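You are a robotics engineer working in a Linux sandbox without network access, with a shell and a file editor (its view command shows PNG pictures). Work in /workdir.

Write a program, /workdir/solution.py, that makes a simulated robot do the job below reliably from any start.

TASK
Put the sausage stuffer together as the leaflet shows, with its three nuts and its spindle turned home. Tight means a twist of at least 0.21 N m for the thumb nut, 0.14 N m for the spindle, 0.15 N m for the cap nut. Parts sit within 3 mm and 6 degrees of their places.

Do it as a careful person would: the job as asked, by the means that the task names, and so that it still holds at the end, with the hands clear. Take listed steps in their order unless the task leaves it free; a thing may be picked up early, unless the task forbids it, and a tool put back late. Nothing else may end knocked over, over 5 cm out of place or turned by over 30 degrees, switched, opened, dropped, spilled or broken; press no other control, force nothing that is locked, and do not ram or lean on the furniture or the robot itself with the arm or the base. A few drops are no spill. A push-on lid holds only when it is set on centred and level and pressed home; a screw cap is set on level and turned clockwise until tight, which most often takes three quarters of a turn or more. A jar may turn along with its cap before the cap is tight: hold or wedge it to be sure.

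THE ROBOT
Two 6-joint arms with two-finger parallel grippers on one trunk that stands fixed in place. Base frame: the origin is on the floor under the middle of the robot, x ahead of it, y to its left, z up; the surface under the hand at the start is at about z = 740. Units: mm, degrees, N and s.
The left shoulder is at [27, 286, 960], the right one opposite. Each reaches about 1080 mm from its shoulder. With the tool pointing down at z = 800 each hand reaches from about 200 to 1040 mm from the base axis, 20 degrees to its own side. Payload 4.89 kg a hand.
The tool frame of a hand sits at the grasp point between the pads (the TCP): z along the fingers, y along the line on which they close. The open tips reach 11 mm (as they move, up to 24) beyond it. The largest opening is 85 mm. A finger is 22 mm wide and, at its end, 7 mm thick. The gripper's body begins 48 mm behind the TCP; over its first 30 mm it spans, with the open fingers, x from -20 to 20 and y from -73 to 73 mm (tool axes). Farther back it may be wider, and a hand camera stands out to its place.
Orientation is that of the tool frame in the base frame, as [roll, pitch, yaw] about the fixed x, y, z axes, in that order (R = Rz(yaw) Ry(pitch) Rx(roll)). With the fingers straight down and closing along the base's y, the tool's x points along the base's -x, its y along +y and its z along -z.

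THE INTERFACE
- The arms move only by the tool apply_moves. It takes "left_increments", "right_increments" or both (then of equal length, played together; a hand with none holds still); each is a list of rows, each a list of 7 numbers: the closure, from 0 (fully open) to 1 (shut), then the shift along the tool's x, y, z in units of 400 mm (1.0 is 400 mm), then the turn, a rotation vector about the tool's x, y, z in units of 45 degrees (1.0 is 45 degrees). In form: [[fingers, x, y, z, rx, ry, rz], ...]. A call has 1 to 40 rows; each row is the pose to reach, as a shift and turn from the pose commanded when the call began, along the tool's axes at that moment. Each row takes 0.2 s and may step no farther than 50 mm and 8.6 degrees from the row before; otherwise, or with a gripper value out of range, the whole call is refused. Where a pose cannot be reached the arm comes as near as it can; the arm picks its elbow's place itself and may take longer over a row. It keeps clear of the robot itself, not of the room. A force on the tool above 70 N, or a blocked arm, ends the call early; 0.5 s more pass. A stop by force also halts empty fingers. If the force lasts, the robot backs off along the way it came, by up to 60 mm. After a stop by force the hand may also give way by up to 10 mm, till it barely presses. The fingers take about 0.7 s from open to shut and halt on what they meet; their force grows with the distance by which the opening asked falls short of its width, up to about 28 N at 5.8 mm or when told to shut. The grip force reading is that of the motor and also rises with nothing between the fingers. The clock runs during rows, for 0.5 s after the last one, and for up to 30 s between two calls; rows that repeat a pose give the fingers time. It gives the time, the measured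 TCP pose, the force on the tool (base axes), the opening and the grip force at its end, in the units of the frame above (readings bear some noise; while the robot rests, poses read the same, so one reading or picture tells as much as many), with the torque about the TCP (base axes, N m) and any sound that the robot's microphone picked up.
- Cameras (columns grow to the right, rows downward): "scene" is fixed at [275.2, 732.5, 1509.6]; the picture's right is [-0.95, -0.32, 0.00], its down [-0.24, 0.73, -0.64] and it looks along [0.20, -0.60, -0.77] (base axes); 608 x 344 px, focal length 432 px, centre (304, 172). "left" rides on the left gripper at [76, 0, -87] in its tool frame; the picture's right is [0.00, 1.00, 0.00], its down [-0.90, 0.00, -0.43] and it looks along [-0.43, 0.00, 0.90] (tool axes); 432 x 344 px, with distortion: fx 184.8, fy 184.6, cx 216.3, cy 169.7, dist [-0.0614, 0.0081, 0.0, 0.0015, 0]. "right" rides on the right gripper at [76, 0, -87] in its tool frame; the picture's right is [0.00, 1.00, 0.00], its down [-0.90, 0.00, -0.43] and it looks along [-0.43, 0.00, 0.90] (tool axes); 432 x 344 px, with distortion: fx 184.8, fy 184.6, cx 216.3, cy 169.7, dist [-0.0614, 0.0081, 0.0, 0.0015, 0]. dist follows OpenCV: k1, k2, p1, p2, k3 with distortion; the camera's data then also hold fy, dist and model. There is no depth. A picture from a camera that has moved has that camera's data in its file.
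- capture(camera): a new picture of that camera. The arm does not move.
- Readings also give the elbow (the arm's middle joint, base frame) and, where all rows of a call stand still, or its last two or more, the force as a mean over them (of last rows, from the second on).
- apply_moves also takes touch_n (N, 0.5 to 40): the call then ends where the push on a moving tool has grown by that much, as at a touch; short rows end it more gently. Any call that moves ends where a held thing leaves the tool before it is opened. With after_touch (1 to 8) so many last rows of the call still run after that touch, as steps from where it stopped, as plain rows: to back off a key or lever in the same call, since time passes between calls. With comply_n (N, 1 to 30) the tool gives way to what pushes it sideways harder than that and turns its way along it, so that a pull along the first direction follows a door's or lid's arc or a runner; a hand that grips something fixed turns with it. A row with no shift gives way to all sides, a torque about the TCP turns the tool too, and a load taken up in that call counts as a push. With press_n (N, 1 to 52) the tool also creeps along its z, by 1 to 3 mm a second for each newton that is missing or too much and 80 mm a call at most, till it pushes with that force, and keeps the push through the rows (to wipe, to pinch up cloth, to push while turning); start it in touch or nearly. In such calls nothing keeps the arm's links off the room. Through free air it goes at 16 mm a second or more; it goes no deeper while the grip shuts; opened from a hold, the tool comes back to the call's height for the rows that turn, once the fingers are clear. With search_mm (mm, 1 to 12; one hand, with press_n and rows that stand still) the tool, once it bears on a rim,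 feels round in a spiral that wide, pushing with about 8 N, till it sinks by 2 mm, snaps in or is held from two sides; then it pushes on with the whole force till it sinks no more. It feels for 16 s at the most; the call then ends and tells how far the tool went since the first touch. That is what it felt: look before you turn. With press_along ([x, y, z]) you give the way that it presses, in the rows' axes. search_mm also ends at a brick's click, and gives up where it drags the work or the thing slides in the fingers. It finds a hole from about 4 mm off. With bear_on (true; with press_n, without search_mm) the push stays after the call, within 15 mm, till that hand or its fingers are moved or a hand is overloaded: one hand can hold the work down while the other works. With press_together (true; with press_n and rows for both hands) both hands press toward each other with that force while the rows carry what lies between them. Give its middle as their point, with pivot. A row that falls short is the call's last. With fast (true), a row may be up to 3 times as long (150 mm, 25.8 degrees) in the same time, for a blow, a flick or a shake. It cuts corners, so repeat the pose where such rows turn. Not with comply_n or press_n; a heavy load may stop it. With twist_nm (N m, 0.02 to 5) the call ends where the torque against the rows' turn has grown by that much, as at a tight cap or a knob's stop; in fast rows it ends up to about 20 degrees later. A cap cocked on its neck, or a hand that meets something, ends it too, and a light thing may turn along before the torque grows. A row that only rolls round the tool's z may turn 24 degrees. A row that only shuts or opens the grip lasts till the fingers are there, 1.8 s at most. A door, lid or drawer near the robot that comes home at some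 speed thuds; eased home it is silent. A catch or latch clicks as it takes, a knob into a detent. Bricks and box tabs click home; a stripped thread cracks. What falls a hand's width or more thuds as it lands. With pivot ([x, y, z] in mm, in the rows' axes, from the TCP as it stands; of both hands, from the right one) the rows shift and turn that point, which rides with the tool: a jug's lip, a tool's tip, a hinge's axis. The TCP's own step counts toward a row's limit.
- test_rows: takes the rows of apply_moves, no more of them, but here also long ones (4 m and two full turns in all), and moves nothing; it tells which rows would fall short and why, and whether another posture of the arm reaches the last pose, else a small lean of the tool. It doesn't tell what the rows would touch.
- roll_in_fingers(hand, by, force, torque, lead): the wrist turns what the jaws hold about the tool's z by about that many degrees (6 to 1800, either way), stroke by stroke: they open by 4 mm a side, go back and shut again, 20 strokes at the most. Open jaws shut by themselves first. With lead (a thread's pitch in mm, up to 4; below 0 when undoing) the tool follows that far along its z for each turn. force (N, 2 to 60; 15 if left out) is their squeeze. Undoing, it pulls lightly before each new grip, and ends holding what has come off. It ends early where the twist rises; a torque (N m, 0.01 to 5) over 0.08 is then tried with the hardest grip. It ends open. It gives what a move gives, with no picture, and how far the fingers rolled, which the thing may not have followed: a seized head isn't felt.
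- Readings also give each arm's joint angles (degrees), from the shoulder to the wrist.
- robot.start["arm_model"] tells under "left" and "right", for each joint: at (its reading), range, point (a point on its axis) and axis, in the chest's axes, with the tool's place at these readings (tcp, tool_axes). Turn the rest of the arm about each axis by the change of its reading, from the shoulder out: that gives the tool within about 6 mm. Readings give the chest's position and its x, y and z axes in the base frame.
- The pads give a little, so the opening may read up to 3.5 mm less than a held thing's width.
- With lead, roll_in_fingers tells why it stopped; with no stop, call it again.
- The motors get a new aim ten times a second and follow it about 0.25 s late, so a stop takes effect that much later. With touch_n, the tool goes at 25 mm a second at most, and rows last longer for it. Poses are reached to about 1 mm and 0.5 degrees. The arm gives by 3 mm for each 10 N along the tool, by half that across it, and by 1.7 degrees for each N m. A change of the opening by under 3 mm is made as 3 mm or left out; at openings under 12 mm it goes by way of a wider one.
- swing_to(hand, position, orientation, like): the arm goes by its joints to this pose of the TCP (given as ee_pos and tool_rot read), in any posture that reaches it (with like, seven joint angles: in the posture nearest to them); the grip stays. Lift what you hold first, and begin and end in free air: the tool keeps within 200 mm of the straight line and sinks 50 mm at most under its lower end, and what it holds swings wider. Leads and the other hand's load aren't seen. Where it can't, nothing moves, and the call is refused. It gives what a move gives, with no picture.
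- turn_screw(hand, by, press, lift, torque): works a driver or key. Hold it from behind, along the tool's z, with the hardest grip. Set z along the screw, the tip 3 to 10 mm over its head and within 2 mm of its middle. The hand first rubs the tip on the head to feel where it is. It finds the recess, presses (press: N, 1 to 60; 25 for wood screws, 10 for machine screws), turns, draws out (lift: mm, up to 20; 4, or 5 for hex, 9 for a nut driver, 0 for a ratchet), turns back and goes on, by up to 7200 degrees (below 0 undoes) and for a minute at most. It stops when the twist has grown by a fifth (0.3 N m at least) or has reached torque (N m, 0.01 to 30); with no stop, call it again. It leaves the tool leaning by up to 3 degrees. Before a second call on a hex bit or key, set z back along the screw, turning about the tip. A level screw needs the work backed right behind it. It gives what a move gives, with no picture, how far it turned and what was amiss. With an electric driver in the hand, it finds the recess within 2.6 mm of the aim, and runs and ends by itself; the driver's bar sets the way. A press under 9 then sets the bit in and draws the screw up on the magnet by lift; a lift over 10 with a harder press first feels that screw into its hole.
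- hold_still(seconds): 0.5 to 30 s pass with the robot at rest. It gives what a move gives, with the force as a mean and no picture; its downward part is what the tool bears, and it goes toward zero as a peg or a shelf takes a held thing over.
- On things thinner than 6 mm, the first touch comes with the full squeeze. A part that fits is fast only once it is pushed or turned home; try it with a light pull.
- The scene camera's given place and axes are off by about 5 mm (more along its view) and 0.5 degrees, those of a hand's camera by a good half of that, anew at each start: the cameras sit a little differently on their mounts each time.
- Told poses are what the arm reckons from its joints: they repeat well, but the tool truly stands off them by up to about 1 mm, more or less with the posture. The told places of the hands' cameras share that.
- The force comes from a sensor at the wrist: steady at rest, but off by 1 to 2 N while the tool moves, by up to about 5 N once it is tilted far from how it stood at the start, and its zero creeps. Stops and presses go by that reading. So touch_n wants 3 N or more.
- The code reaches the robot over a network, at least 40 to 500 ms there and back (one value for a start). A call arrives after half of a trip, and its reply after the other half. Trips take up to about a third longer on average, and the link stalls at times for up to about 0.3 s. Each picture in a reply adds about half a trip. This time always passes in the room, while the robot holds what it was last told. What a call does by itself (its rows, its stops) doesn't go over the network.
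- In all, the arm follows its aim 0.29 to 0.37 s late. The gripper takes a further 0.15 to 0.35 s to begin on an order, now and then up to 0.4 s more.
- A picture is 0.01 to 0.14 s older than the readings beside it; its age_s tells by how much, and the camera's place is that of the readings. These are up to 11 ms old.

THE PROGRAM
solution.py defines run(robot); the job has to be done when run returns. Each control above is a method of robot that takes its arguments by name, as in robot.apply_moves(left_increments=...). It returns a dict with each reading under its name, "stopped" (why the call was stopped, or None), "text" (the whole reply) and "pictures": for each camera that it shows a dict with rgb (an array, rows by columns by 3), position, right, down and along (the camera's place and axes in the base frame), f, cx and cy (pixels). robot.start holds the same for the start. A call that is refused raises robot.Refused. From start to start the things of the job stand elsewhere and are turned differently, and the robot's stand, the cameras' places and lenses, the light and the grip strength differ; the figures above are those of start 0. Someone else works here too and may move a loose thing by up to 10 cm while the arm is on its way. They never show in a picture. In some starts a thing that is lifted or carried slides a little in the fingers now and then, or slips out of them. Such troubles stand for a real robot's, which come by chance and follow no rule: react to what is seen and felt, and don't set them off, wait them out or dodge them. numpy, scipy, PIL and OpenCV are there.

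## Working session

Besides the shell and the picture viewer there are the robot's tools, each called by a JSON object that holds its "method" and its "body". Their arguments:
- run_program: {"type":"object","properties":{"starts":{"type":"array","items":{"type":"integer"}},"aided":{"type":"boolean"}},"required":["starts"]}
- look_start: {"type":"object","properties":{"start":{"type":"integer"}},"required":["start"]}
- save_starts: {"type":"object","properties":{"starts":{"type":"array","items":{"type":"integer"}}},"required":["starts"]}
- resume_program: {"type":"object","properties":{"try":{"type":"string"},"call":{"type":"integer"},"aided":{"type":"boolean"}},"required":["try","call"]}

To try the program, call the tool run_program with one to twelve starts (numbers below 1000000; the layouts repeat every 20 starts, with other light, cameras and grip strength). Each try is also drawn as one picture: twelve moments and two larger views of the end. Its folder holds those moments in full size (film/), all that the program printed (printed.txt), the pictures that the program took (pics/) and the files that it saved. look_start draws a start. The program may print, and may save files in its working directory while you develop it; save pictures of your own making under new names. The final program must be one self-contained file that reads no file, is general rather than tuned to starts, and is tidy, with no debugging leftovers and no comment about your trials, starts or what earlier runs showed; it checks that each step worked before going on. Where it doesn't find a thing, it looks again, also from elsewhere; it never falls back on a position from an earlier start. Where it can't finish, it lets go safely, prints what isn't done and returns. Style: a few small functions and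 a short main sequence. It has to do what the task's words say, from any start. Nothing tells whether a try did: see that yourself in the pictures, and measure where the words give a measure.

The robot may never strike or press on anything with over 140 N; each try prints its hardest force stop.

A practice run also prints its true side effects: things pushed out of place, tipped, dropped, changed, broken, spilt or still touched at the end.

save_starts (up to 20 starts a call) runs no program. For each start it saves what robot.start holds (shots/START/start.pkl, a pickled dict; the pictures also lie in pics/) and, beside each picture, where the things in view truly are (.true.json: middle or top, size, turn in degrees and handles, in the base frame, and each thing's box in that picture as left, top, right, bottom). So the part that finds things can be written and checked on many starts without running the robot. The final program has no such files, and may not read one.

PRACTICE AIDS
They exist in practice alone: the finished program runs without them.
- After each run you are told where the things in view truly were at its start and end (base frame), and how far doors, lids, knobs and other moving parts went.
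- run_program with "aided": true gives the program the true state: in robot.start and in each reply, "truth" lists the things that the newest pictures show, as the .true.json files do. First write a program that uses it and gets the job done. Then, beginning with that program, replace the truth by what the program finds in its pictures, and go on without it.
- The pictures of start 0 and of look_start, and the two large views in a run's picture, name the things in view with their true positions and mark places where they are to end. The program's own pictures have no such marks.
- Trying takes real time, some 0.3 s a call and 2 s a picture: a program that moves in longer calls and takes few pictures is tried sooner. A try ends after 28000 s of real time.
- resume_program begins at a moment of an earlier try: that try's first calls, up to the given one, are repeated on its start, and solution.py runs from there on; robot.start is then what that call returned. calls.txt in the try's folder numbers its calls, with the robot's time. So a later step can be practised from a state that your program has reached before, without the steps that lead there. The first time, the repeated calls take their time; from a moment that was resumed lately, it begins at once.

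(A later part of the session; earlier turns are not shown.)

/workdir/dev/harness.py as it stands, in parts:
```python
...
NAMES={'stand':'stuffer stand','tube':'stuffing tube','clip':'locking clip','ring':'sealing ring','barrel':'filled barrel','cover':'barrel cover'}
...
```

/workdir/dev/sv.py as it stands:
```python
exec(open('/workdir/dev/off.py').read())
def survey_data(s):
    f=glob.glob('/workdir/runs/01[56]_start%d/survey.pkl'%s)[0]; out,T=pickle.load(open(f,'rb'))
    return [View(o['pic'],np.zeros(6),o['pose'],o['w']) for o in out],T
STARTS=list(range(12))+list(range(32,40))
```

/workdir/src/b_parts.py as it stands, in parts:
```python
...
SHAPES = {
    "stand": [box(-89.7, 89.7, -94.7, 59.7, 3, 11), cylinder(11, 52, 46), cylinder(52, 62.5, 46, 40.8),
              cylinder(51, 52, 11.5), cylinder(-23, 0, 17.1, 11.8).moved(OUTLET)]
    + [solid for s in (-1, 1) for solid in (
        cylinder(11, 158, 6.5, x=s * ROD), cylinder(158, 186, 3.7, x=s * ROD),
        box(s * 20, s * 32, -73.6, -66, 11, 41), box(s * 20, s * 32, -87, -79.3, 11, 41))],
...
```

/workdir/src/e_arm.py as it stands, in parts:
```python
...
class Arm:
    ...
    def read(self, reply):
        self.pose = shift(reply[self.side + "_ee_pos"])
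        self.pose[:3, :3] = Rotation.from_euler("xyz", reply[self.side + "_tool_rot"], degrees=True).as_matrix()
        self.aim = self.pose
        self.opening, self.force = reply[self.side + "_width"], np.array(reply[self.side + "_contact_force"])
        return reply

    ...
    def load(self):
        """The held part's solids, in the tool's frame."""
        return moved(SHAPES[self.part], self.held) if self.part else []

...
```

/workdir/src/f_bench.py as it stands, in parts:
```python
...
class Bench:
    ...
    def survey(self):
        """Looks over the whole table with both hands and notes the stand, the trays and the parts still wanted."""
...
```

```bash
cd /workdir && python3 - <<'E'
exec(open('/workdir/dev/sv.py').read())
for s in STARTS:
    f=glob.glob('/workdir/runs/01[56]_start%d/survey.pkl'%s)[0]; out,T=pickle.load(open(f,'rb'))
    g=lambda n:T[n][0] if n in T else None
    L,S,B,G=g('sausage stuffer leaflet'),g('stuffer stand'),g('barrel tray'),g('spindle tray')
    oth=[(n,t['centre'],t['size']) for n,ts in T.items() for t in ts if n not in NAMES.values() and n not in SHAPES and 'tray' not in n and 'leaflet' not in n]
    print(s,'L',L['centre'],L['size'],L['yaw'],L['tilt'],'S',S['centre'][:2],S['yaw'],'B',B['centre'][:2],B['yaw'],'G',G['centre'][:2],G['yaw'],[(n,c) for n,c,z in oth])
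E
```

```text
0 L [865.0, 53.0, 873.0] [420.0, 193.0, 265.0] -88.0 0 S [567.0, 108.0] -19.0 B [580.0, 375.0] -90.0 G [573.0, -194.0] -89.0 [('salt shaker', [850.0, -670.0, 898.0])]
1 L [814.0, 174.0, 873.0] [420.0, 193.0, 265.0] -93.0 0 S [502.0, 184.0] -73.0 B [523.0, 482.0] -87.0 G [530.0, -85.0] -90.0 [('salt shaker', [800.0, -570.0, 898.0])]
2 L [723.0, 6.0, 873.0] [420.0, 193.0, 265.0] -86.0 0 S [436.0, 59.0] 24.0 B [430.0, 325.0] -90.0 G [422.0, -218.0] -87.0 [('salt shaker', [700.0, -720.0, 898.0]), ('soy sauce cruet', [700.0, 830.0, 910.0])]
3 L [866.0, 215.0, 873.0] [420.0, 193.0, 265.0] -92.0 0 S [604.0, 190.0] -82.0 B [565.0, 497.0] -83.0 G [571.0, -83.0] -91.0 []
4 L [722.0, 179.0, 873.0] [420.0, 193.0, 265.0] -93.0 0 S [463.0, 136.0] 21.0 B [430.0, 425.0] -90.0 G [427.0, -140.0] -92.0 [('salt shaker', [700.0, -620.0, 898.0])]
5 L [856.0, 117.0, 873.0] [420.0, 193.0, 265.0] -89.0 0 S [580.0, 97.0] 26.0 B [580.0, 375.0] -90.0 G [580.0, -184.0] -90.0 []
6 L [765.0, 279.0, 873.0] [420.0, 193.0, 265.0] -92.0 0 S [471.0, 237.0] -105.0 B [480.0, 525.0] -90.0 G [462.0, -42.0] -91.0 [('salt shaker', [750.0, -520.0, 898.0])]
7 L [821.0, 81.0, 873.0] [420.0, 193.0, 265.0] -93.0 0 S [523.0, 38.0] 37.0 B [523.0, 341.0] -88.0 G [518.0, -244.0] -91.0 [('soy sauce cruet', [800.0, 830.0, 910.0])]
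8 L [723.0, 144.0, 873.0] [420.0, 193.0, 265.0] -89.0 0 S [428.0, 214.0] -176.0 B [426.0, 487.0] -91.0 G [416.0, -89.0] -87.0 []
9 L [823.0, 191.0, 873.0] [420.0, 193.0, 265.0] -92.0 0 S [555.0, 135.0] -77.0 B [530.0, 425.0] -90.0 G [514.0, -139.0] -88.0 []
10 L [815.0, 130.0, 873.0] [420.0, 193.0, 265.0] -90.0 0 S [508.0, 122.0] -100.0 B [530.0, 425.0] -90.0 G [521.0, -144.0] -87.0 [('salt shaker', [800.0, -620.0, 898.0])]
11 L [823.0, 202.0, 873.0] [420.0, 193.0, 265.0] -91.0 0 S [516.0, 94.0] -81.0 B [530.0, 375.0] -90.0 G [530.0, -185.0] -90.0 [('salt shaker', [800.0, -670.0, 898.0])]
32 L [723.0, 114.0, 873.0] [420.0, 193.0, 265.0] -91.0 0 S [467.0, 80.0] -97.0 B [427.0, 383.0] -87.0 G [430.0, -185.0] -90.0 [('salt shaker', [700.0, -670.0, 898.0])]
33 L [871.0, 133.0, 873.0] [420.0, 193.0, 265.0] -86.0 0 S [589.0, 36.0] -23.0 B [574.0, 334.0] -87.0 G [580.0, -235.0] -90.0 [('salt shaker', [850.0, -720.0, 898.0])]
34 L [718.0, 128.0, 873.0] [420.0, 193.0, 265.0] -92.0 0 S [442.0, 193.0] 88.0 B [422.0, 484.0] -90.0 G [430.0, -85.0] -90.0 []
35 L [710.0, 191.0, 873.0] [420.0, 193.0, 265.0] -88.0 0 S [458.0, 89.0] -21.0 B [420.0, 369.0] -93.0 G [416.0, -202.0] -89.0 [('salt shaker', [700.0, -670.0, 898.0])]
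36 L [723.0, 339.0, 873.0] [420.0, 193.0, 265.0] -95.0 0 S [461.0, 256.0] -73.0 B [430.0, 525.0] -90.0 G [421.0, -24.0] -90.0 [('salt shaker', [700.0, -520.0, 898.0])]
37 L [766.0, 203.0, 873.0] [420.0, 193.0, 265.0] -90.0 0 S [415.0, 132.0] -31.0 B [480.0, 425.0] -90.0 G [480.0, -135.0] -90.0 []
38 L [872.0, 82.0, 873.0] [420.0, 193.0, 265.0] -87.0 0 S [621.0, 127.0] 74.0 B [580.0, 425.0] -90.0 G [575.0, -151.0] -91.0 [('salt shaker', [850.0, -620.0, 898.0])]
39 L [873.0, 178.0, 873.0] [420.0, 193.0, 265.0] -90.0 0 S [622.0, 142.0] -72.0 B [581.0, 439.0] -90.0 G [570.0, -157.0] -95.0 []
```

View /workdir/runs/019_start2/film.png

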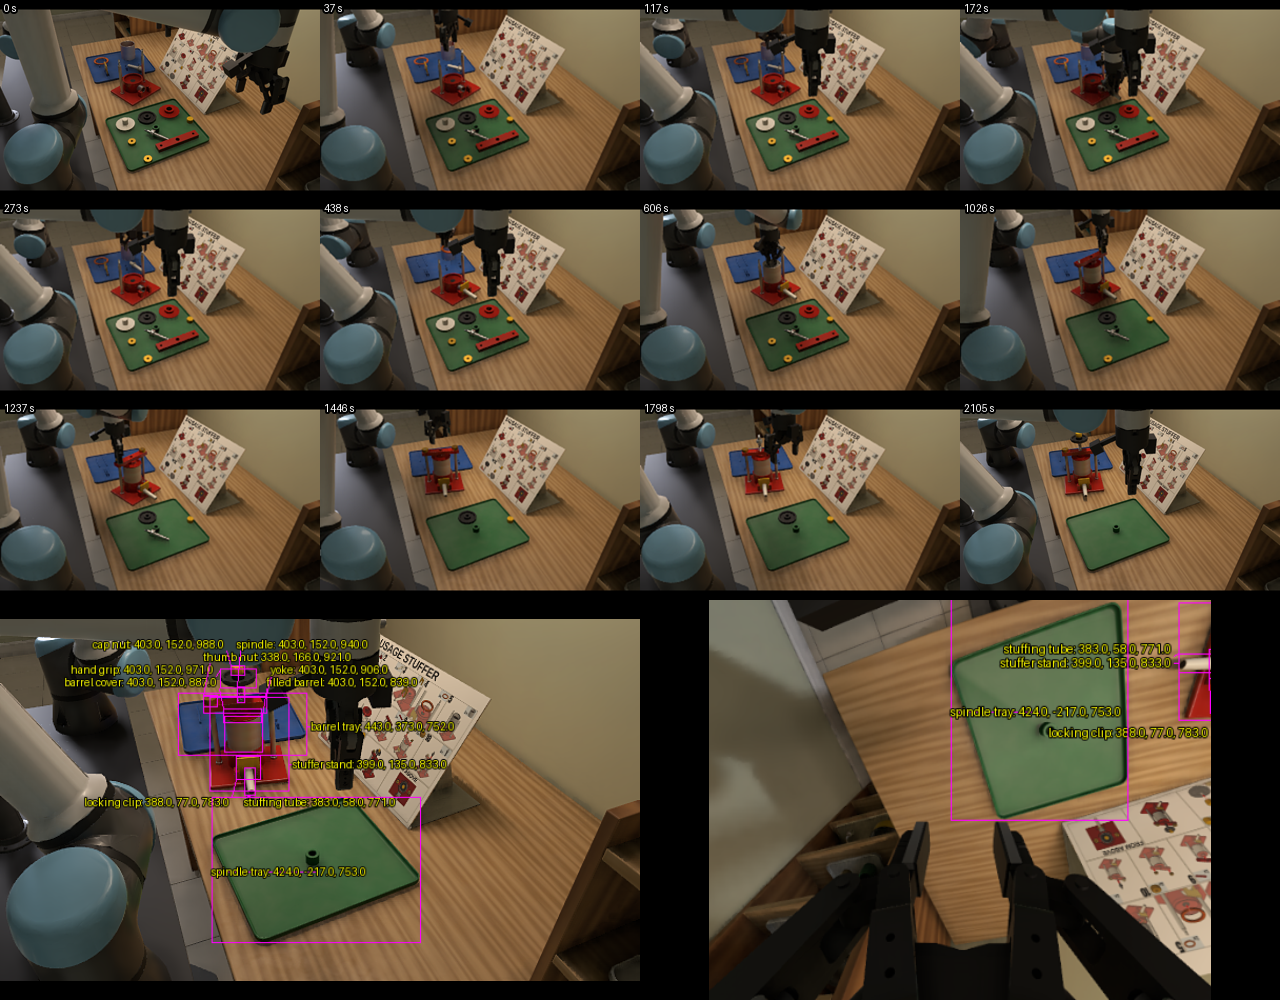

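```bash
cd /workdir; cat src/a_geom.py src/b_parts.py
```

```text
"""Puts the sausage stuffer together in the order of its leaflet.

Every part is a small model of boxes and cylinders. Colour tells roughly where it lies, the model's
edges are then fitted to the hand cameras' pictures, on the table, in the fingers and once in place.
Poses are 4 x 4 matrices; units are mm, degrees, N and N m.
"""
import cv2
import numpy as np
from scipy.spatial.transform import Rotation

X, Y, Z = np.eye(3)
TABLE = 740.0


class Failed(Exception):
    """A step didn't work."""


# ---------------------------------------------------------------- geometry

def unit(v):
    return v / (np.linalg.norm(v, axis=-1, keepdims=True) + 1e-12)


def heading(degrees):
    return np.array([np.cos(np.radians(degrees)), np.sin(np.radians(degrees)), 0.0])


def azimuth(v):
    return np.degrees(np.arctan2(v[1], v[0]))


def shift(*v):
    pose = np.eye(4)
    pose[:3, 3] = np.hstack(v)
    return pose


def turn(vector):
    pose = np.eye(4)
    pose[:3, :3] = cv2.Rodrigues(np.radians(np.asarray(vector, float)))[0]
    return pose


def turn_of(pose):
    return Rotation.from_matrix(pose[:3, :3]).as_rotvec(degrees=True)


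def place_of(pose):
    return pose[:3, 3].copy()


def inverse(pose):
    return np.linalg.inv(pose)


def carry(pose, points):
    return points @ pose[:3, :3].T + pose[:3, 3]


def swing(a, b):
    """The shortest turn that takes direction a to direction b, as a rotation vector."""
    axis = np.cross(a, b)
    return unit(axis) * np.degrees(np.arctan2(np.linalg.norm(axis), a @ b))


def downward(place, yaw, lean=(0, 0, 0)):
    """The tool pose with the fingers down and the camera on the side `yaw`, then leant."""
    return shift(place) @ turn(lean) @ turn(Z * (yaw + 180)) @ turn(Y * 180)


class Solid:
    """A box, or a cylinder along its own z with a bore and a taper."""

    def __init__(self, pose, half, bore=None, taper=0.0):
        self.pose, self.half, self.bore, self.taper = pose, np.array(half, float), bore, taper

    def moved(self, pose):
        return Solid(pose @ self.pose, self.half, self.bore, self.taper)

    def distance(self, points):
        q = carry(inverse(self.pose), points)
        d = np.abs(q) - self.half
        if self.bore is not None:
            r = np.hypot(q[..., 0], q[..., 1])
            d = np.stack([np.maximum(r - self.half[0], self.bore - r if self.bore else -99), d[..., 2]], -1)
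        return np.linalg.norm(np.maximum(d, 0), axis=-1) + np.minimum(d.max(-1), 0)

    def skin(self, spacing=5.5):
        """Points all over the solid's surface."""
        steps = [np.linspace(-half, half, int(2 * half / spacing) + 2) for half in self.half]
        points = carry(self.pose, np.stack(np.meshgrid(*steps), -1).reshape(-1, 3))
        depth = -self.distance(points)
        return points[(depth > -0.5) & (depth < (0.5 if self.bore is None else spacing))]

    def hides(self, points, eye):
        """Whether the solid stands between each point and the eye."""
        back = inverse(self.pose)
        p = carry(back, points)
        d = carry(back, eye) - p + 1e-9
        half = self.half - min(0.4 + abs(self.taper), self.half.min() / 2)
        ends = np.sort([(-half - p) / d, (half - p) / d], axis=0)
        first, last = np.maximum(ends[0].max(1), 0), np.minimum(ends[1].min(1), 1)
        if self.bore is None:
            return first < last
        p, d = p[:, :2], d[:, :2]
        middle = -(p * d).sum(1) / (d * d).sum(1)
        span = np.sqrt(np.maximum(middle ** 2 - ((p * p).sum(1) - half[0] ** 2) / (d * d).sum(1), 0))
        first, last = np.maximum(first, middle - span), np.minimum(last, middle + span)
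        widest = np.maximum(*(np.linalg.norm(p + d * t[:, None], axis=1) for t in (first, last)))
        return (first < last) & (widest > self.bore + 0.4)

    def edges(self, eye):
        """Rows of point, direction and 1 for an outline or 0 for a crease, as seen from the eye."""
        eye = carry(inverse(self.pose), eye)
        rows = np.vstack(self._box_edges(eye) if self.bore is None else self._round_edges(eye))
        return np.column_stack([carry(self.pose, rows[:, :3]), rows[:, 3:6] @ self.pose[:3, :3].T, rows[:, 6]])

    @staticmethod
    def _line(a, b, outline):
        count = int(np.clip(np.linalg.norm(b - a) / 3, 2, 24))
        t = (np.arange(count)[:, None] + 0.7) / (count + 0.4)
        return np.column_stack([a + (b - a) * t, np.tile([*unit(b - a), outline], (count, 1))])

    def _box_edges(self, eye):
        lines = []
        for i, j, k in ((0, 1, 2), (1, 2, 0), (2, 0, 1)):
            for s, t in ((1, 1), (1, -1), (-1, 1), (-1, -1)):
                a, b = np.zeros((2, 3))
                a[[i, j, k]], b[[i, j, k]] = self.half[[i, j, k]] * [[-1, s, t], [1, s, t]]
                faces = int(s * eye[j] > self.half[j]) + int(t * eye[k] > self.half[k])
                if faces:
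                    lines.append(self._line(a, b, faces == 1))
        return lines or [np.zeros((0, 7))]

    def _round_edges(self, eye):
        radius, _, height = self.half
        lines = []
        for end in (-1, 1):
            for r, outward in ((radius + end * self.taper, 1), (self.bore, -1))[:1 + (self.bore > 0)]:
                angle = np.linspace(0, 2 * np.pi, int(np.clip(2 * r, 12, 60)), endpoint=False)
                c, s, zero = np.cos(angle), np.sin(angle), 0 * angle
                wall, face = outward * (c * eye[0] + s * eye[1] - r) > 0, end * eye[2] > height
                lines.append(np.column_stack([r * c, r * s, zero + end * height, -s, c, zero, wall != face])[wall | face])
        away = np.hypot(eye[0], eye[1])
        for side in (-1, 1) if away > radius + 1 else ():
            out = heading(azimuth(eye) + side * np.degrees(np.arccos(radius / away)))
            lines.append(self._line(out * (radius - self.taper) - Z * height, out * (radius + self.taper) + Z * height, 1))
        return lines


def box(x0, x1, y0, y1, z0, z1):
    return Solid(shift((x0 + x1) / 2, (y0 + y1) / 2, (z0 + z1) / 2), np.abs([x1 - x0, y1 - y0, z1 - z0]) / 2)


def cylinder(z0, z1, radius, bore=0.0, taper=0.0, x=0.0):
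    return Solid(shift(x, 0, (z0 + z1) / 2), (radius, radius, (z1 - z0) / 2), bore, taper)


def moved(solids, pose):
    return [solid.moved(pose) for solid in solids]


def middle_of(solids):
    return np.average([place_of(solid.pose) for solid in solids], axis=0, weights=[solid.half.prod() for solid in solids])


def skin_of(solids):
    return np.vstack([solid.skin() for solid in solids])


def gaps(points, solids, within=30):
    """The least distance from the points to each of the solids that are near."""
    low, high = points.min(0), points.max(0)
    near = [solid for solid in solids if solid.distance((low + high) / 2) < np.linalg.norm(high - low) / 2 + within]
    return np.array([within] + [solid.distance(points).min() for solid in near])


def apart(a, b):
    """How far two poses' origins are from each other, and the angle between their z axes."""
    return np.linalg.norm(place_of(a) - place_of(b)), np.linalg.norm(swing(a[:3, 2], b[:3, 2]))


# ---------------------------------------------------------------- the parts
# The stand's frame: origin on the table under the barrel, x toward a rod, the outlet along -y.
# Each part's frame: z along the way it is put on, origin at the end that goes first.

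ROD = 66.0
OUTLET = shift(0, -68, 32) @ turn(X * 90)
TRAY_SOLIDS = [box(-160, 160, -140, 140, 0, 4)] + [
    solid for s in (-1, 1) for solid in (box(s * 156, s * 160, -140, 140, 0, 14), box(-160, 160, s * 136, s * 140, 0, 14))]
SHAPES = {
    "stand": [box(-89.7, 89.7, -94.7, 59.7, 3, 11), cylinder(11, 52, 46), cylinder(52, 62.5, 46, 40.8),
              cylinder(51, 52, 11.5), cylinder(-23, 0, 17.1, 11.8).moved(OUTLET)]
    + [solid for s in (-1, 1) for solid in (
        cylinder(11, 158, 6.5, x=s * ROD), cylinder(158, 186, 3.7, x=s * ROD),
        box(s * 20, s * 32, -73.6, -66, 11, 41), box(s * 20, s * 32, -87, -79.3, 11, 41))],
    "tube": [cylinder(0, 25.7, 10), cylinder(25.7, 29, 15.8), cylinder(29, 104.3, 8.85, taper=-0.7), cylinder(106.4, 106.5, 5.8)],
    "clip": [box(-25.5, 25.5, -2.5, 2.5, 30, 57), box(-25.5, -11, -2.5, 2.5, 2, 30), box(11, 25.5, -2.5, 2.5, 2, 30)],
    "ring": [cylinder(0.8, 4.6, 39.9, 30.1)],
    "barrel": [cylinder(0, 84, 40.1, 37), cylinder(1, 54.3, 37.1)],
    "piston": [cylinder(0.3, 13.4, 36.5), cylinder(13.4, 35.5, 10.9)],
    "cover": [cylinder(0, 6, 36.5, 12), cylinder(6, 10, 42.8, 12), cylinder(10, 21.5, 19.6, 12)],
    "yoke": [box(-81.7, 81.7, -14.8, 14.8, 0, 15.7), cylinder(15.6, 15.7, 7.4)] + [cylinder(15.6, 15.7, 4.4, x=s * ROD) for s in (-1, 1)],
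    "thumb nut": [cylinder(-0.3, 12.6, 13.95, 4.1, taper=-0.1)],
    "spindle": [cylinder(0, 58.7, 6.8), cylinder(58.7, 72, 13), cylinder(72, 86, 5.8), cylinder(86, 97.4, 3.8)],
    "hand grip": [cylinder(0, 11, 35.9, 30.7), cylinder(0, 5, 27.5, 12.9), cylinder(0, 16, 13, 7.6)],
    "cap nut": [cylinder(0.9, 16.2, 12.9, taper=-0.1)],
    "blue tray": TRAY_SOLIDS + [box(-92, -78, -95, -35, 4, 18), box(-108, -104, 10, 110, 4, 12), box(-66, -62, 10, 110, 4, 12),
                                box(20, 26, -79, -49, 4, 25), box(92, 98, -79, -49, 4, 25)],
    "green tray": TRAY_SOLIDS + [cylinder(4, 24, 12, 8.5).moved(shift(0, -5, 0))],
}


def lying(height, middle):
    return shift(0, 0, height) @ turn(Y * 90) @ shift(0, 0, -middle)


def is_lying(pose):
    return abs(pose[2, 2]) < 0.5


# Hue, saturation and brightness: the usual value of each and how far it strays.
COLOURS = {
    "red": (5, 7, 0.8, 0.25, 0.6, 0.6), "orange": (18.5, 5, 0.73, 0.13, 0.75, 0.4), "yellow": (44, 8, 0.78, 0.2, 0.7, 0.5),
    "white": (35, 999, 0.15, 0.14, 0.9, 0.35), "black": (30, 999, 0.17, 0.15, 0.25, 0.2), "steel": (35, 60, 0.15, 0.15, 0.5, 0.4),
    "meat": (11, 7, 0.5, 0.15, 0.4, 0.2), "blue": (225, 30, 0.45, 0.3, 0.5, 0.5), "green": (110, 35, 0.4, 0.28, 0.45, 0.5),
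    "wood": (31, 9, 0.53, 0.16, 0.55, 0.45),
}

# Each thing's colour, and the ways it may rest: pose over the table, height of its clearest outline,
# and the turn about the vertical after which it looks the same.
ON_TRAY, ON_RAILS = shift(0, 0, 4), shift(0, 0, 12)
LOOKS = {
    "stand": ("red", [(np.eye(4), 10.5, 360)]),
    "blue tray": ("blue", [(np.eye(4), 12, 180)]),
    "green tray": ("green", [(np.eye(4), 12, 180)]),
    "barrel": ("meat", [(ON_TRAY, 88, 0)]),
    "ring": ("orange", [(ON_RAILS, 16.5, 0), (ON_TRAY, 8.5, 0)]),
    "piston": ("white", [(ON_TRAY, 17, 0)]),
    "cover": ("red", [(ON_TRAY, 13, 0)]),
    "yoke": ("red", [(shift(0, 0, 3), 17, 180)]),
    "hand grip": ("black", [(ON_TRAY, 14, 0)]),
    "tube": ("white", [(lying(20, 53), 20, 360)]),
    "clip": ("yellow", [(ON_TRAY, 61, 180), (lying(6.5, 29) @ turn(Z * 90), 8.5, 360)]),
    "thumb nut": ("yellow", [(ON_TRAY, 16, 0)]),
    "cap nut": ("yellow", [(ON_TRAY, 20, 0)]),
    "spindle": ("steel", [(lying(17, 49), 17, 360), (ON_TRAY, 75, 0)]),
}


# The leaflet's steps: the part, its seat in the stand's frame, and how deep it goes in before it is turned.
STEPS = [
    ("tube", OUTLET @ shift(0, 0, -25.5), 25.5), ("clip", shift(0, -76.45, 14), 27), ("ring", shift(0, 0, 52), 0),
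    ("barrel", shift(0, 0, 57), 5.5), ("piston", shift(0, 0, 112), 30), ("cover", shift(0, 0, 136), 6),
    ("yoke", shift(0, 0, 158), 28), ("thumb nut", shift(ROD, 0, 174), 4.5), ("thumb nut", shift(-ROD, 0, 174), 4.5),
    ("spindle", shift(0, 0, 150.6), 12), ("hand grip", shift(0, 0, 223), 26), ("cap nut", shift(0, 0, 239), 2.5),
]
# Pitch, and a twist with a margin over the one asked for. Each thread takes six turns.
THREADS = {"thumb nut": (1.25, 0.3), "spindle": (2.0, 0.22), "cap nut": (1.25, 0.21)}
THREAD_TURNS = 6

# The width between the pads, and places for the finger tips in the part's frame, the best first.
END_GRIPS = {
    "clip": (5, [(0, 0, 42)]), "ring": (11, [(0, y, z) for z in (-4.5, 0.8) for y in (35, -35)]),
    "barrel": (79.5, [(0, 0, 55), (0, 0, 66)]), "piston": (22, [(0, 0, 20)]), "cover": (39.7, [(0, 0, 12)]),
    "yoke": (30, [(x, 0, z) for z in (3, 7, 11) for x in (0, -22, 22)]), "thumb nut": (29.8, [(0, 0, 3), (0, 0, 7)]),
    "spindle": (27.7, [(0, 0, 59)]), "hand grip": (75, [(0, 0, 2), (0, 0, 5)]), "cap nut": (26.6, [(0, 0, 4), (0, 0, 8)]),
}
SIDE_GRIPS = {
    "tube": (18, [(depth, 0, z) for depth in (8, 5) for z in (62, 68, 76, 84)]),
    "spindle": (13, [(depth, 0, z) for depth in (7, 4) for z in (32, 40, 24, 16)]),
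    "clip": (51, [(1.7, 0, 26)]),
}


def tip_reach(opening):
    """How far the finger tips stand beyond the TCP."""
    return 11 + 57.15 * (np.sqrt(1 - (opening / 114.3 - 0.0924) ** 2) - 0.759)


def finger_solids(opening):
    """Tips, fingers and knuckles, in the tool's frame."""
    tip, pad = tip_reach(opening), opening / 2
    return [solid for s in (-1, 1) for solid in (
        box(-11, 11, s * pad, s * (pad + 7), tip - 11, tip), box(-11, 11, s * pad, s * (pad + 13), tip - 38, tip - 11),
        box(-17, 17, s * (pad + 1.5), s * (pad + 31), -48, tip - 40))]


def hand_solids(opening):
    """The fingers with their links, the gripper's body, the wrist and the camera, in the tool's frame."""
    links, body = 50 + opening * 0.3, 64 + opening * 0.12
    return finger_solids(opening) + [
        box(-20, 20, -links, links, -62, -46), box(-20, 20, -body, body, -96, -62), cylinder(-240, -96, 40),
        box(-54, -30, -16, 16, -116, -80), box(38, 98, -20, 20, -125, -80)]


def grips(name, from_side):
    """The part's width and the tool's poses for holding it, in its frame."""
    width, places = (SIDE_GRIPS if from_side else END_GRIPS)[name]
    ways = [turn(Y * -90) @ turn(Z * yaw) for yaw in (180, 0)] if from_side else [np.eye(4)]
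    return width, [shift(place) @ way @ downward(Z * tip_reach(width), 0) for way in ways for place in places]


def dipped(name, grip):
    """The grip as it is at the seat. A finger on the ring stops at the cup's rim, so its far side is dipped in first."""
    if name != "ring":
        return grip
    return shift(Z * 17) @ turn(unit(np.cross(place_of(grip), Z)) * 9) @ grip


def stances(name, pose, grip):
    """The tool's poses for a grip on a part at `pose`, wherever the part looks the same."""
    if is_lying(grip):
        return [min((pose @ turn(Z * spin) @ grip for spin in np.arange(0, 360, 0.5)), key=lambda tool: tool[2, 2])]
    return [pose @ turn(Z * spin) @ grip for spin in range(0, 360, 180 if name in ("clip", "yoke") else 15)]
```

```bash
cd /workdir; cat src/c_vision.py src/d_spot.py
```

```text
# ---------------------------------------------------------------- fitting models to pictures

CAMERA = shift(76, 0, -86.6) @ turn(Z * 90) @ turn(X * -25.5)


class View:
    """A hand camera's picture, with the tool's pose and opening when it was taken."""

    def __init__(self, picture, mount, tool, opening):
        self.rgb, self.mount, self.tool = picture["rgb"], mount, tool
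        self.hand = moved([*finger_solids(opening), box(-20, 20, -60, 60, -96, -52)], tool)
        self.focal = np.array([picture["f"], picture["fy"]])
        self.centre = np.array([picture["cx"], picture["cy"]]) - 0.5
        self.lens = picture["dist"]
        self.smooth = cv2.GaussianBlur(np.sqrt(self.rgb.astype(np.float32) / 255), (0, 0), 0.6)
        self.free = self.free_pixels()

    def camera(self, mount=None):
        mount = self.mount if mount is None else mount
        return self.tool @ CAMERA @ shift(mount[:3]) @ turn(mount[3:])

    def free_pixels(self):
        """A mask of the picture that is 0 on the hand and at the border."""
        free = np.zeros(self.rgb.shape[:2], np.float32)
        free[1:-1, 1:-1] = 1
        for solid in self.hand:
            corners = carry(solid.pose, solid.half * (np.indices((2, 2, 2)).reshape(3, -1).T * 2 - 1))
            cv2.fillConvexPoly(free, cv2.convexHull(self.pixels(corners).astype(np.int32)), 0)
        return cv2.blur(cv2.erode(free, np.ones((11, 11))), (5, 5))

    def pixels(self, points, mount=None):
        q = carry(inverse(self.camera(mount)), points)
        x, y = np.clip(np.moveaxis(q[..., :2] / np.maximum(q[..., 2:], 1), -1, 0), -2.5, 2.5)
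        k1, k2, p1, p2, k3 = self.lens
        r2 = x * x + y * y
        gain = 1 + r2 * (k1 + r2 * (k2 + r2 * k3))
        bent = [x * gain + 2 * p1 * x * y + p2 * (r2 + 2 * x * x), y * gain + p1 * (r2 + 2 * y * y) + 2 * p2 * x * y]
        return np.stack(bent, -1) * self.focal + self.centre

    def shows(self, points, solids=()):
        """Whether each point is in the picture and not behind the hand or one of the solids."""
        pixels = self.pixels(points)
        seen = ((pixels > 4) & (pixels < np.array(self.rgb.shape[1::-1]) - 5)).all(-1)
        for solid in [*solids, *self.hand]:
            seen[seen] = ~solid.hides(points[seen], place_of(self.camera()))
        return seen

    def sample(self, image, pixels):
        pixels = pixels.astype(np.float32)
        return cv2.remap(image, pixels[..., 0], pixels[..., 1], cv2.INTER_LINEAR, borderMode=cv2.BORDER_REPLICATE)


def visible_edges(view, solids, others):
    """Points on the solids' visible edges, the edges' directions in the picture, and weights."""
    rows = np.vstack([solid.edges(place_of(view.camera())) for solid in solids])
    rows = rows[view.shows(rows[:, :3], [*solids, *others])]
    if not len(rows):
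        return [], [], []
    pixels = view.pixels(rows[:, :3])
    along = unit(view.pixels(rows[:, :3] + rows[:, 3:6] * 0.2) - pixels)
    outline = rows[:, 6] > 0
    apart = pixels[:, None] - pixels[outline]
    across = np.abs(apart[..., 0] * along[:, None, 1] - apart[..., 1] * along[:, None, 0])
    crowded = ((across < 2.5) & (np.linalg.norm(apart, axis=-1) < 5) & (np.abs(along @ along[outline].T) > 0.9)).any(1)
    keep = outline | ~crowded
    return rows[keep, :3], along[keep], np.where(outline, 1.0, 0.3)[keep]


def nearest_edges(view, pixels, along, reach):
    """The strongest colour edge within `reach` pixels across each model edge: place, normal, clearness."""
    normal = along[:, ::-1] * [-1, 1]
    steps = np.arange(-reach - 1, reach + 1.01, 0.25)
    lines = pixels[:, None] + normal[:, None] * steps[:, None]
    profile = sum(view.sample(view.smooth, lines + k * along[:, None]) for k in (-1, 0, 1)) / 3
    slope = np.linalg.norm(profile[:, 4:] - profile[:, :-4], axis=2)
    before, here, after, steps = slope[:, :-2], slope[:, 1:-1], slope[:, 2:], steps[3:-3]
    peaks = here * (here >= before) * (here > after) * np.exp(-0.5 * (steps / reach) ** 2)
    best = np.arange(len(pixels)), peaks.argmax(1)
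    fine = (before[best] - after[best]) / (before[best] - 2 * here[best] + after[best] - 1e-9) / 8
    offset = steps[best[1]] + np.clip(fine, -0.25, 0.25)
    return pixels + normal * offset[:, None], normal, np.clip((peaks[best] - 0.015) / 0.04, 0, 1)


def fit(solids, pose, views, spread, others=(), reaches=(5, 3, 2, 1.5), axes=np.eye(4), mount_spread=1e-3):
    """Moves the solids from `pose` till their edges lie on those in the views.

    `spread` is how far they may shift along and turn about `axes`. With a `mount_spread` the camera's
    seat on the hand is corrected too. Gives the pose and the share of the edges that were met.
    """
    pivot = shift(carry(pose, middle_of(solids)) - place_of(axes)) @ axes
    stiffness = 0.5 / np.hstack([spread, np.ones(6) * mount_spread]) ** 2
    change = np.zeros(12)

    def posed(x):
        return pivot @ shift(x[:3]) @ turn(x[3:6]) @ inverse(pivot) @ pose

    def misses(x):
        return np.hstack([((view.pixels(carry(posed(x), points), view.mount + x[6:] - change[6:]) - found) * normal).sum(1)
                          for view, points, found, normal in matches])

    for reach in reaches:
        matches, weights, clear = [], [], []
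        for view in views:
            points, along, weight = visible_edges(view, moved(solids, posed(change)), others)
            if len(points):
                found, normal, clearness = nearest_edges(view, view.pixels(points), along, reach)
                matches.append((view, carry(inverse(posed(change)), points), found, normal))
                weights, clear = np.hstack([weights, weight]), np.hstack([clear, clearness])
        if len(weights) < 12:
            return pose, 0.0
        miss, step = misses(change), np.zeros(12)
        slopes = np.column_stack([(misses(change + 0.01 * axis) - miss) / 0.01 if k < 1e5 else 0 * miss
                                  for axis, k in zip(np.eye(12), stiffness)])
        for width in (1.0, 0.7, 0.5, 0.4, 0.4, 0.4):
            trust = weights * clear / (1 + ((miss + slopes @ step) / (width * reach)) ** 2) ** 2
            step = -np.linalg.solve(slopes.T @ (slopes * trust[:, None]) + np.diag(stiffness),
                                    slopes.T @ (trust * miss) + stiffness * change)
        change = change + step
        views[0].mount += step[6:]
    met = clear * np.exp(-0.5 * ((miss + slopes @ step) / 0.7) ** 2)
    return posed(change), float(weights @ met / weights.sum())


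def best_fit(solids, starts, views, spread, others=(), axes=np.eye(4)):
    """Fits from several starts; a pose has to fit the better the farther it is from the first of them."""
    fits = [fit(solids, start, views, spread, others, axes=axes) for start in starts]
    return max(fits, key=lambda entry: entry[1] - np.dot(apart(entry[0], starts[0]), [0.005, 0.008]))


# ---------------------------------------------------------------- finding things on the table

def likeness(rgb, *colours):
    """How much each pixel looks like one of the colours, from 0 to 1."""
    usual, stray = np.reshape([COLOURS[colour] for colour in colours], (-1, 1, 1, 3, 2)).transpose(4, 0, 1, 2, 3)
    off = cv2.cvtColor(cv2.GaussianBlur(rgb.astype(np.float32) / 255, (0, 0), 0.6), cv2.COLOR_RGB2HSV) - usual
    off[..., 0] = (off[..., 0] + 180) % 360 - 180
    return (1 / (1 + np.square(np.square(off / stray)))).prod(-1).max(0).astype(np.float32)


def tint(name, pose, view, others):
    """How much the picture has the thing's colour where the thing should be."""
    solids = moved(SHAPES[name], pose)
    points = skin_of(solids)
    points = points[view.shows(points + unit(place_of(view.camera()) - points) * 5, [*solids, *others])]
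    return view.sample(likeness(view.rgb, LOOKS[name][0]), view.pixels(points)[None]).mean() if len(points) else 0.0


def edge_field(image):
    """The edges of a picture as vectors at twice their angle, so that light or dark doesn't count."""
    image = cv2.GaussianBlur(image, (0, 0), 0.8)
    gx, gy = (np.atleast_3d(cv2.Sobel(image, cv2.CV_32F, *order)) / 8 for order in ((1, 0), (0, 1)))
    field = np.dstack([(gx * gx - gy * gy).sum(2), 2 * (gx * gy).sum(2)])
    return field / (np.linalg.norm(field, axis=2, keepdims=True) + 0.02 ** 2)


def plane(xs, ys, z):
    return np.dstack([*np.meshgrid(xs, ys), np.full((len(ys), len(xs)), z)])


def from_above(views, grid, colour):
    """The views laid together on a level grid: maps of the edges, the colour, and the bare table or tray."""
    maps, weights = 0, 1e-9
    for view in views:
        pixels = view.pixels(grid)
        weight = view.sample(view.free, pixels) * (300 / np.linalg.norm(grid - place_of(view.camera()), axis=-1)) ** 4
        tints = np.dstack([likeness(view.rgb, colour), likeness(view.rgb, "wood", "blue", "green")])
        layers = np.dstack([edge_field(view.sample(view.smooth, pixels)), view.sample(tints, pixels)])
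        maps, weights = maps + layers * weight[..., None], weights + weight[..., None]
    return cv2.split((maps / weights).astype(np.float32))


def match(maps, shadow):
    """How well a thing's shadow agrees with the maps, for each place in them."""
    edges = edge_field(shadow * 0.08)
    around = cv2.dilate(shadow, np.ones((7, 7))) - shadow
    outline = sum(cv2.filter2D(maps[k], -1, edges[..., k]) for k in (0, 1)) / np.linalg.norm(edges, axis=2).sum()
    colour = cv2.filter2D(maps[2], -1, shadow / shadow.sum() - 0.7 * around / around.sum())
    bare = cv2.filter2D(maps[3], -1, around / around.sum())
    return (np.maximum(colour, 0) + 0.1) * (np.maximum(outline, 0) + 0.15) * np.minimum(bare * 2.5, 1)


def spot(name, views, area, count):
    """Rough poses of a thing by its colour and its outline from above, each with its score."""
    colour, rests = LOOKS[name]
    found = []
    for rest, level, period in rests:
        solids = moved(SHAPES[name], rest)
        radius = max(np.linalg.norm(solid.pose[:2, 3]) + solid.half.max() * 1.2 for solid in solids)
        cell = max(radius / 28, 1.4)
        half = int(radius / cell) + 5
        steps = np.arange(-half, half + 1) * cell
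        depth = np.min([solid.distance(plane(steps, steps, z)) for solid in solids for z in np.arange(level, 0, -3)], 0)
        shadow = np.clip(0.5 - np.where(depth < 0, -cell, depth) / cell, 0, 1).astype(np.float32)
        grid = plane(*(np.arange(low, high, cell) for low, high in area.T), TABLE + level)
        maps, yaws = from_above(views, grid, colour), np.arange(-90, max(period, 5) - 90, 5.0)
        scores = np.array([match(maps, cv2.warpAffine(shadow, cv2.getRotationMatrix2D((half, half), -yaw, 1), shadow.shape)) for yaw in yaws])
        for _ in range(count):
            k, row, column = np.unravel_index(scores.argmax(), scores.shape)
            found.append((float(scores.max()), shift(grid[row, column, :2], TABLE) @ turn(Z * yaws[k]) @ rest))
            alike = np.cos(np.radians(yaws - yaws[k]) * 360 / max(period, 5)) > -0.5
            scores[alike[:, None, None] & (np.linalg.norm(grid - grid[row, column], axis=-1) < radius * 0.7)] = 0
    return found


def recognise(name, views, area, others=(), count=3, rise=4):
    """The thing's likely poses within the area, fitted to the views, each with how sure it is, the surest first."""
    found = []
    for score, rough in spot(name, views, area, count):
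        tilt = 6 if is_lying(rough) else 1e-3
        for pitch in (-7, 0, 7) if is_lying(rough) else (0,):
            middle = shift(middle_of(SHAPES[name]))
            start = rough @ middle @ turn(Y * pitch) @ inverse(middle)
            pose, quality = fit(SHAPES[name], start, views, [6, 6, max(rise, tilt * 0.7), tilt, tilt, 5], others)
            found.append((quality * score, pose))
    return sorted(found, key=lambda entry: -entry[0])
```

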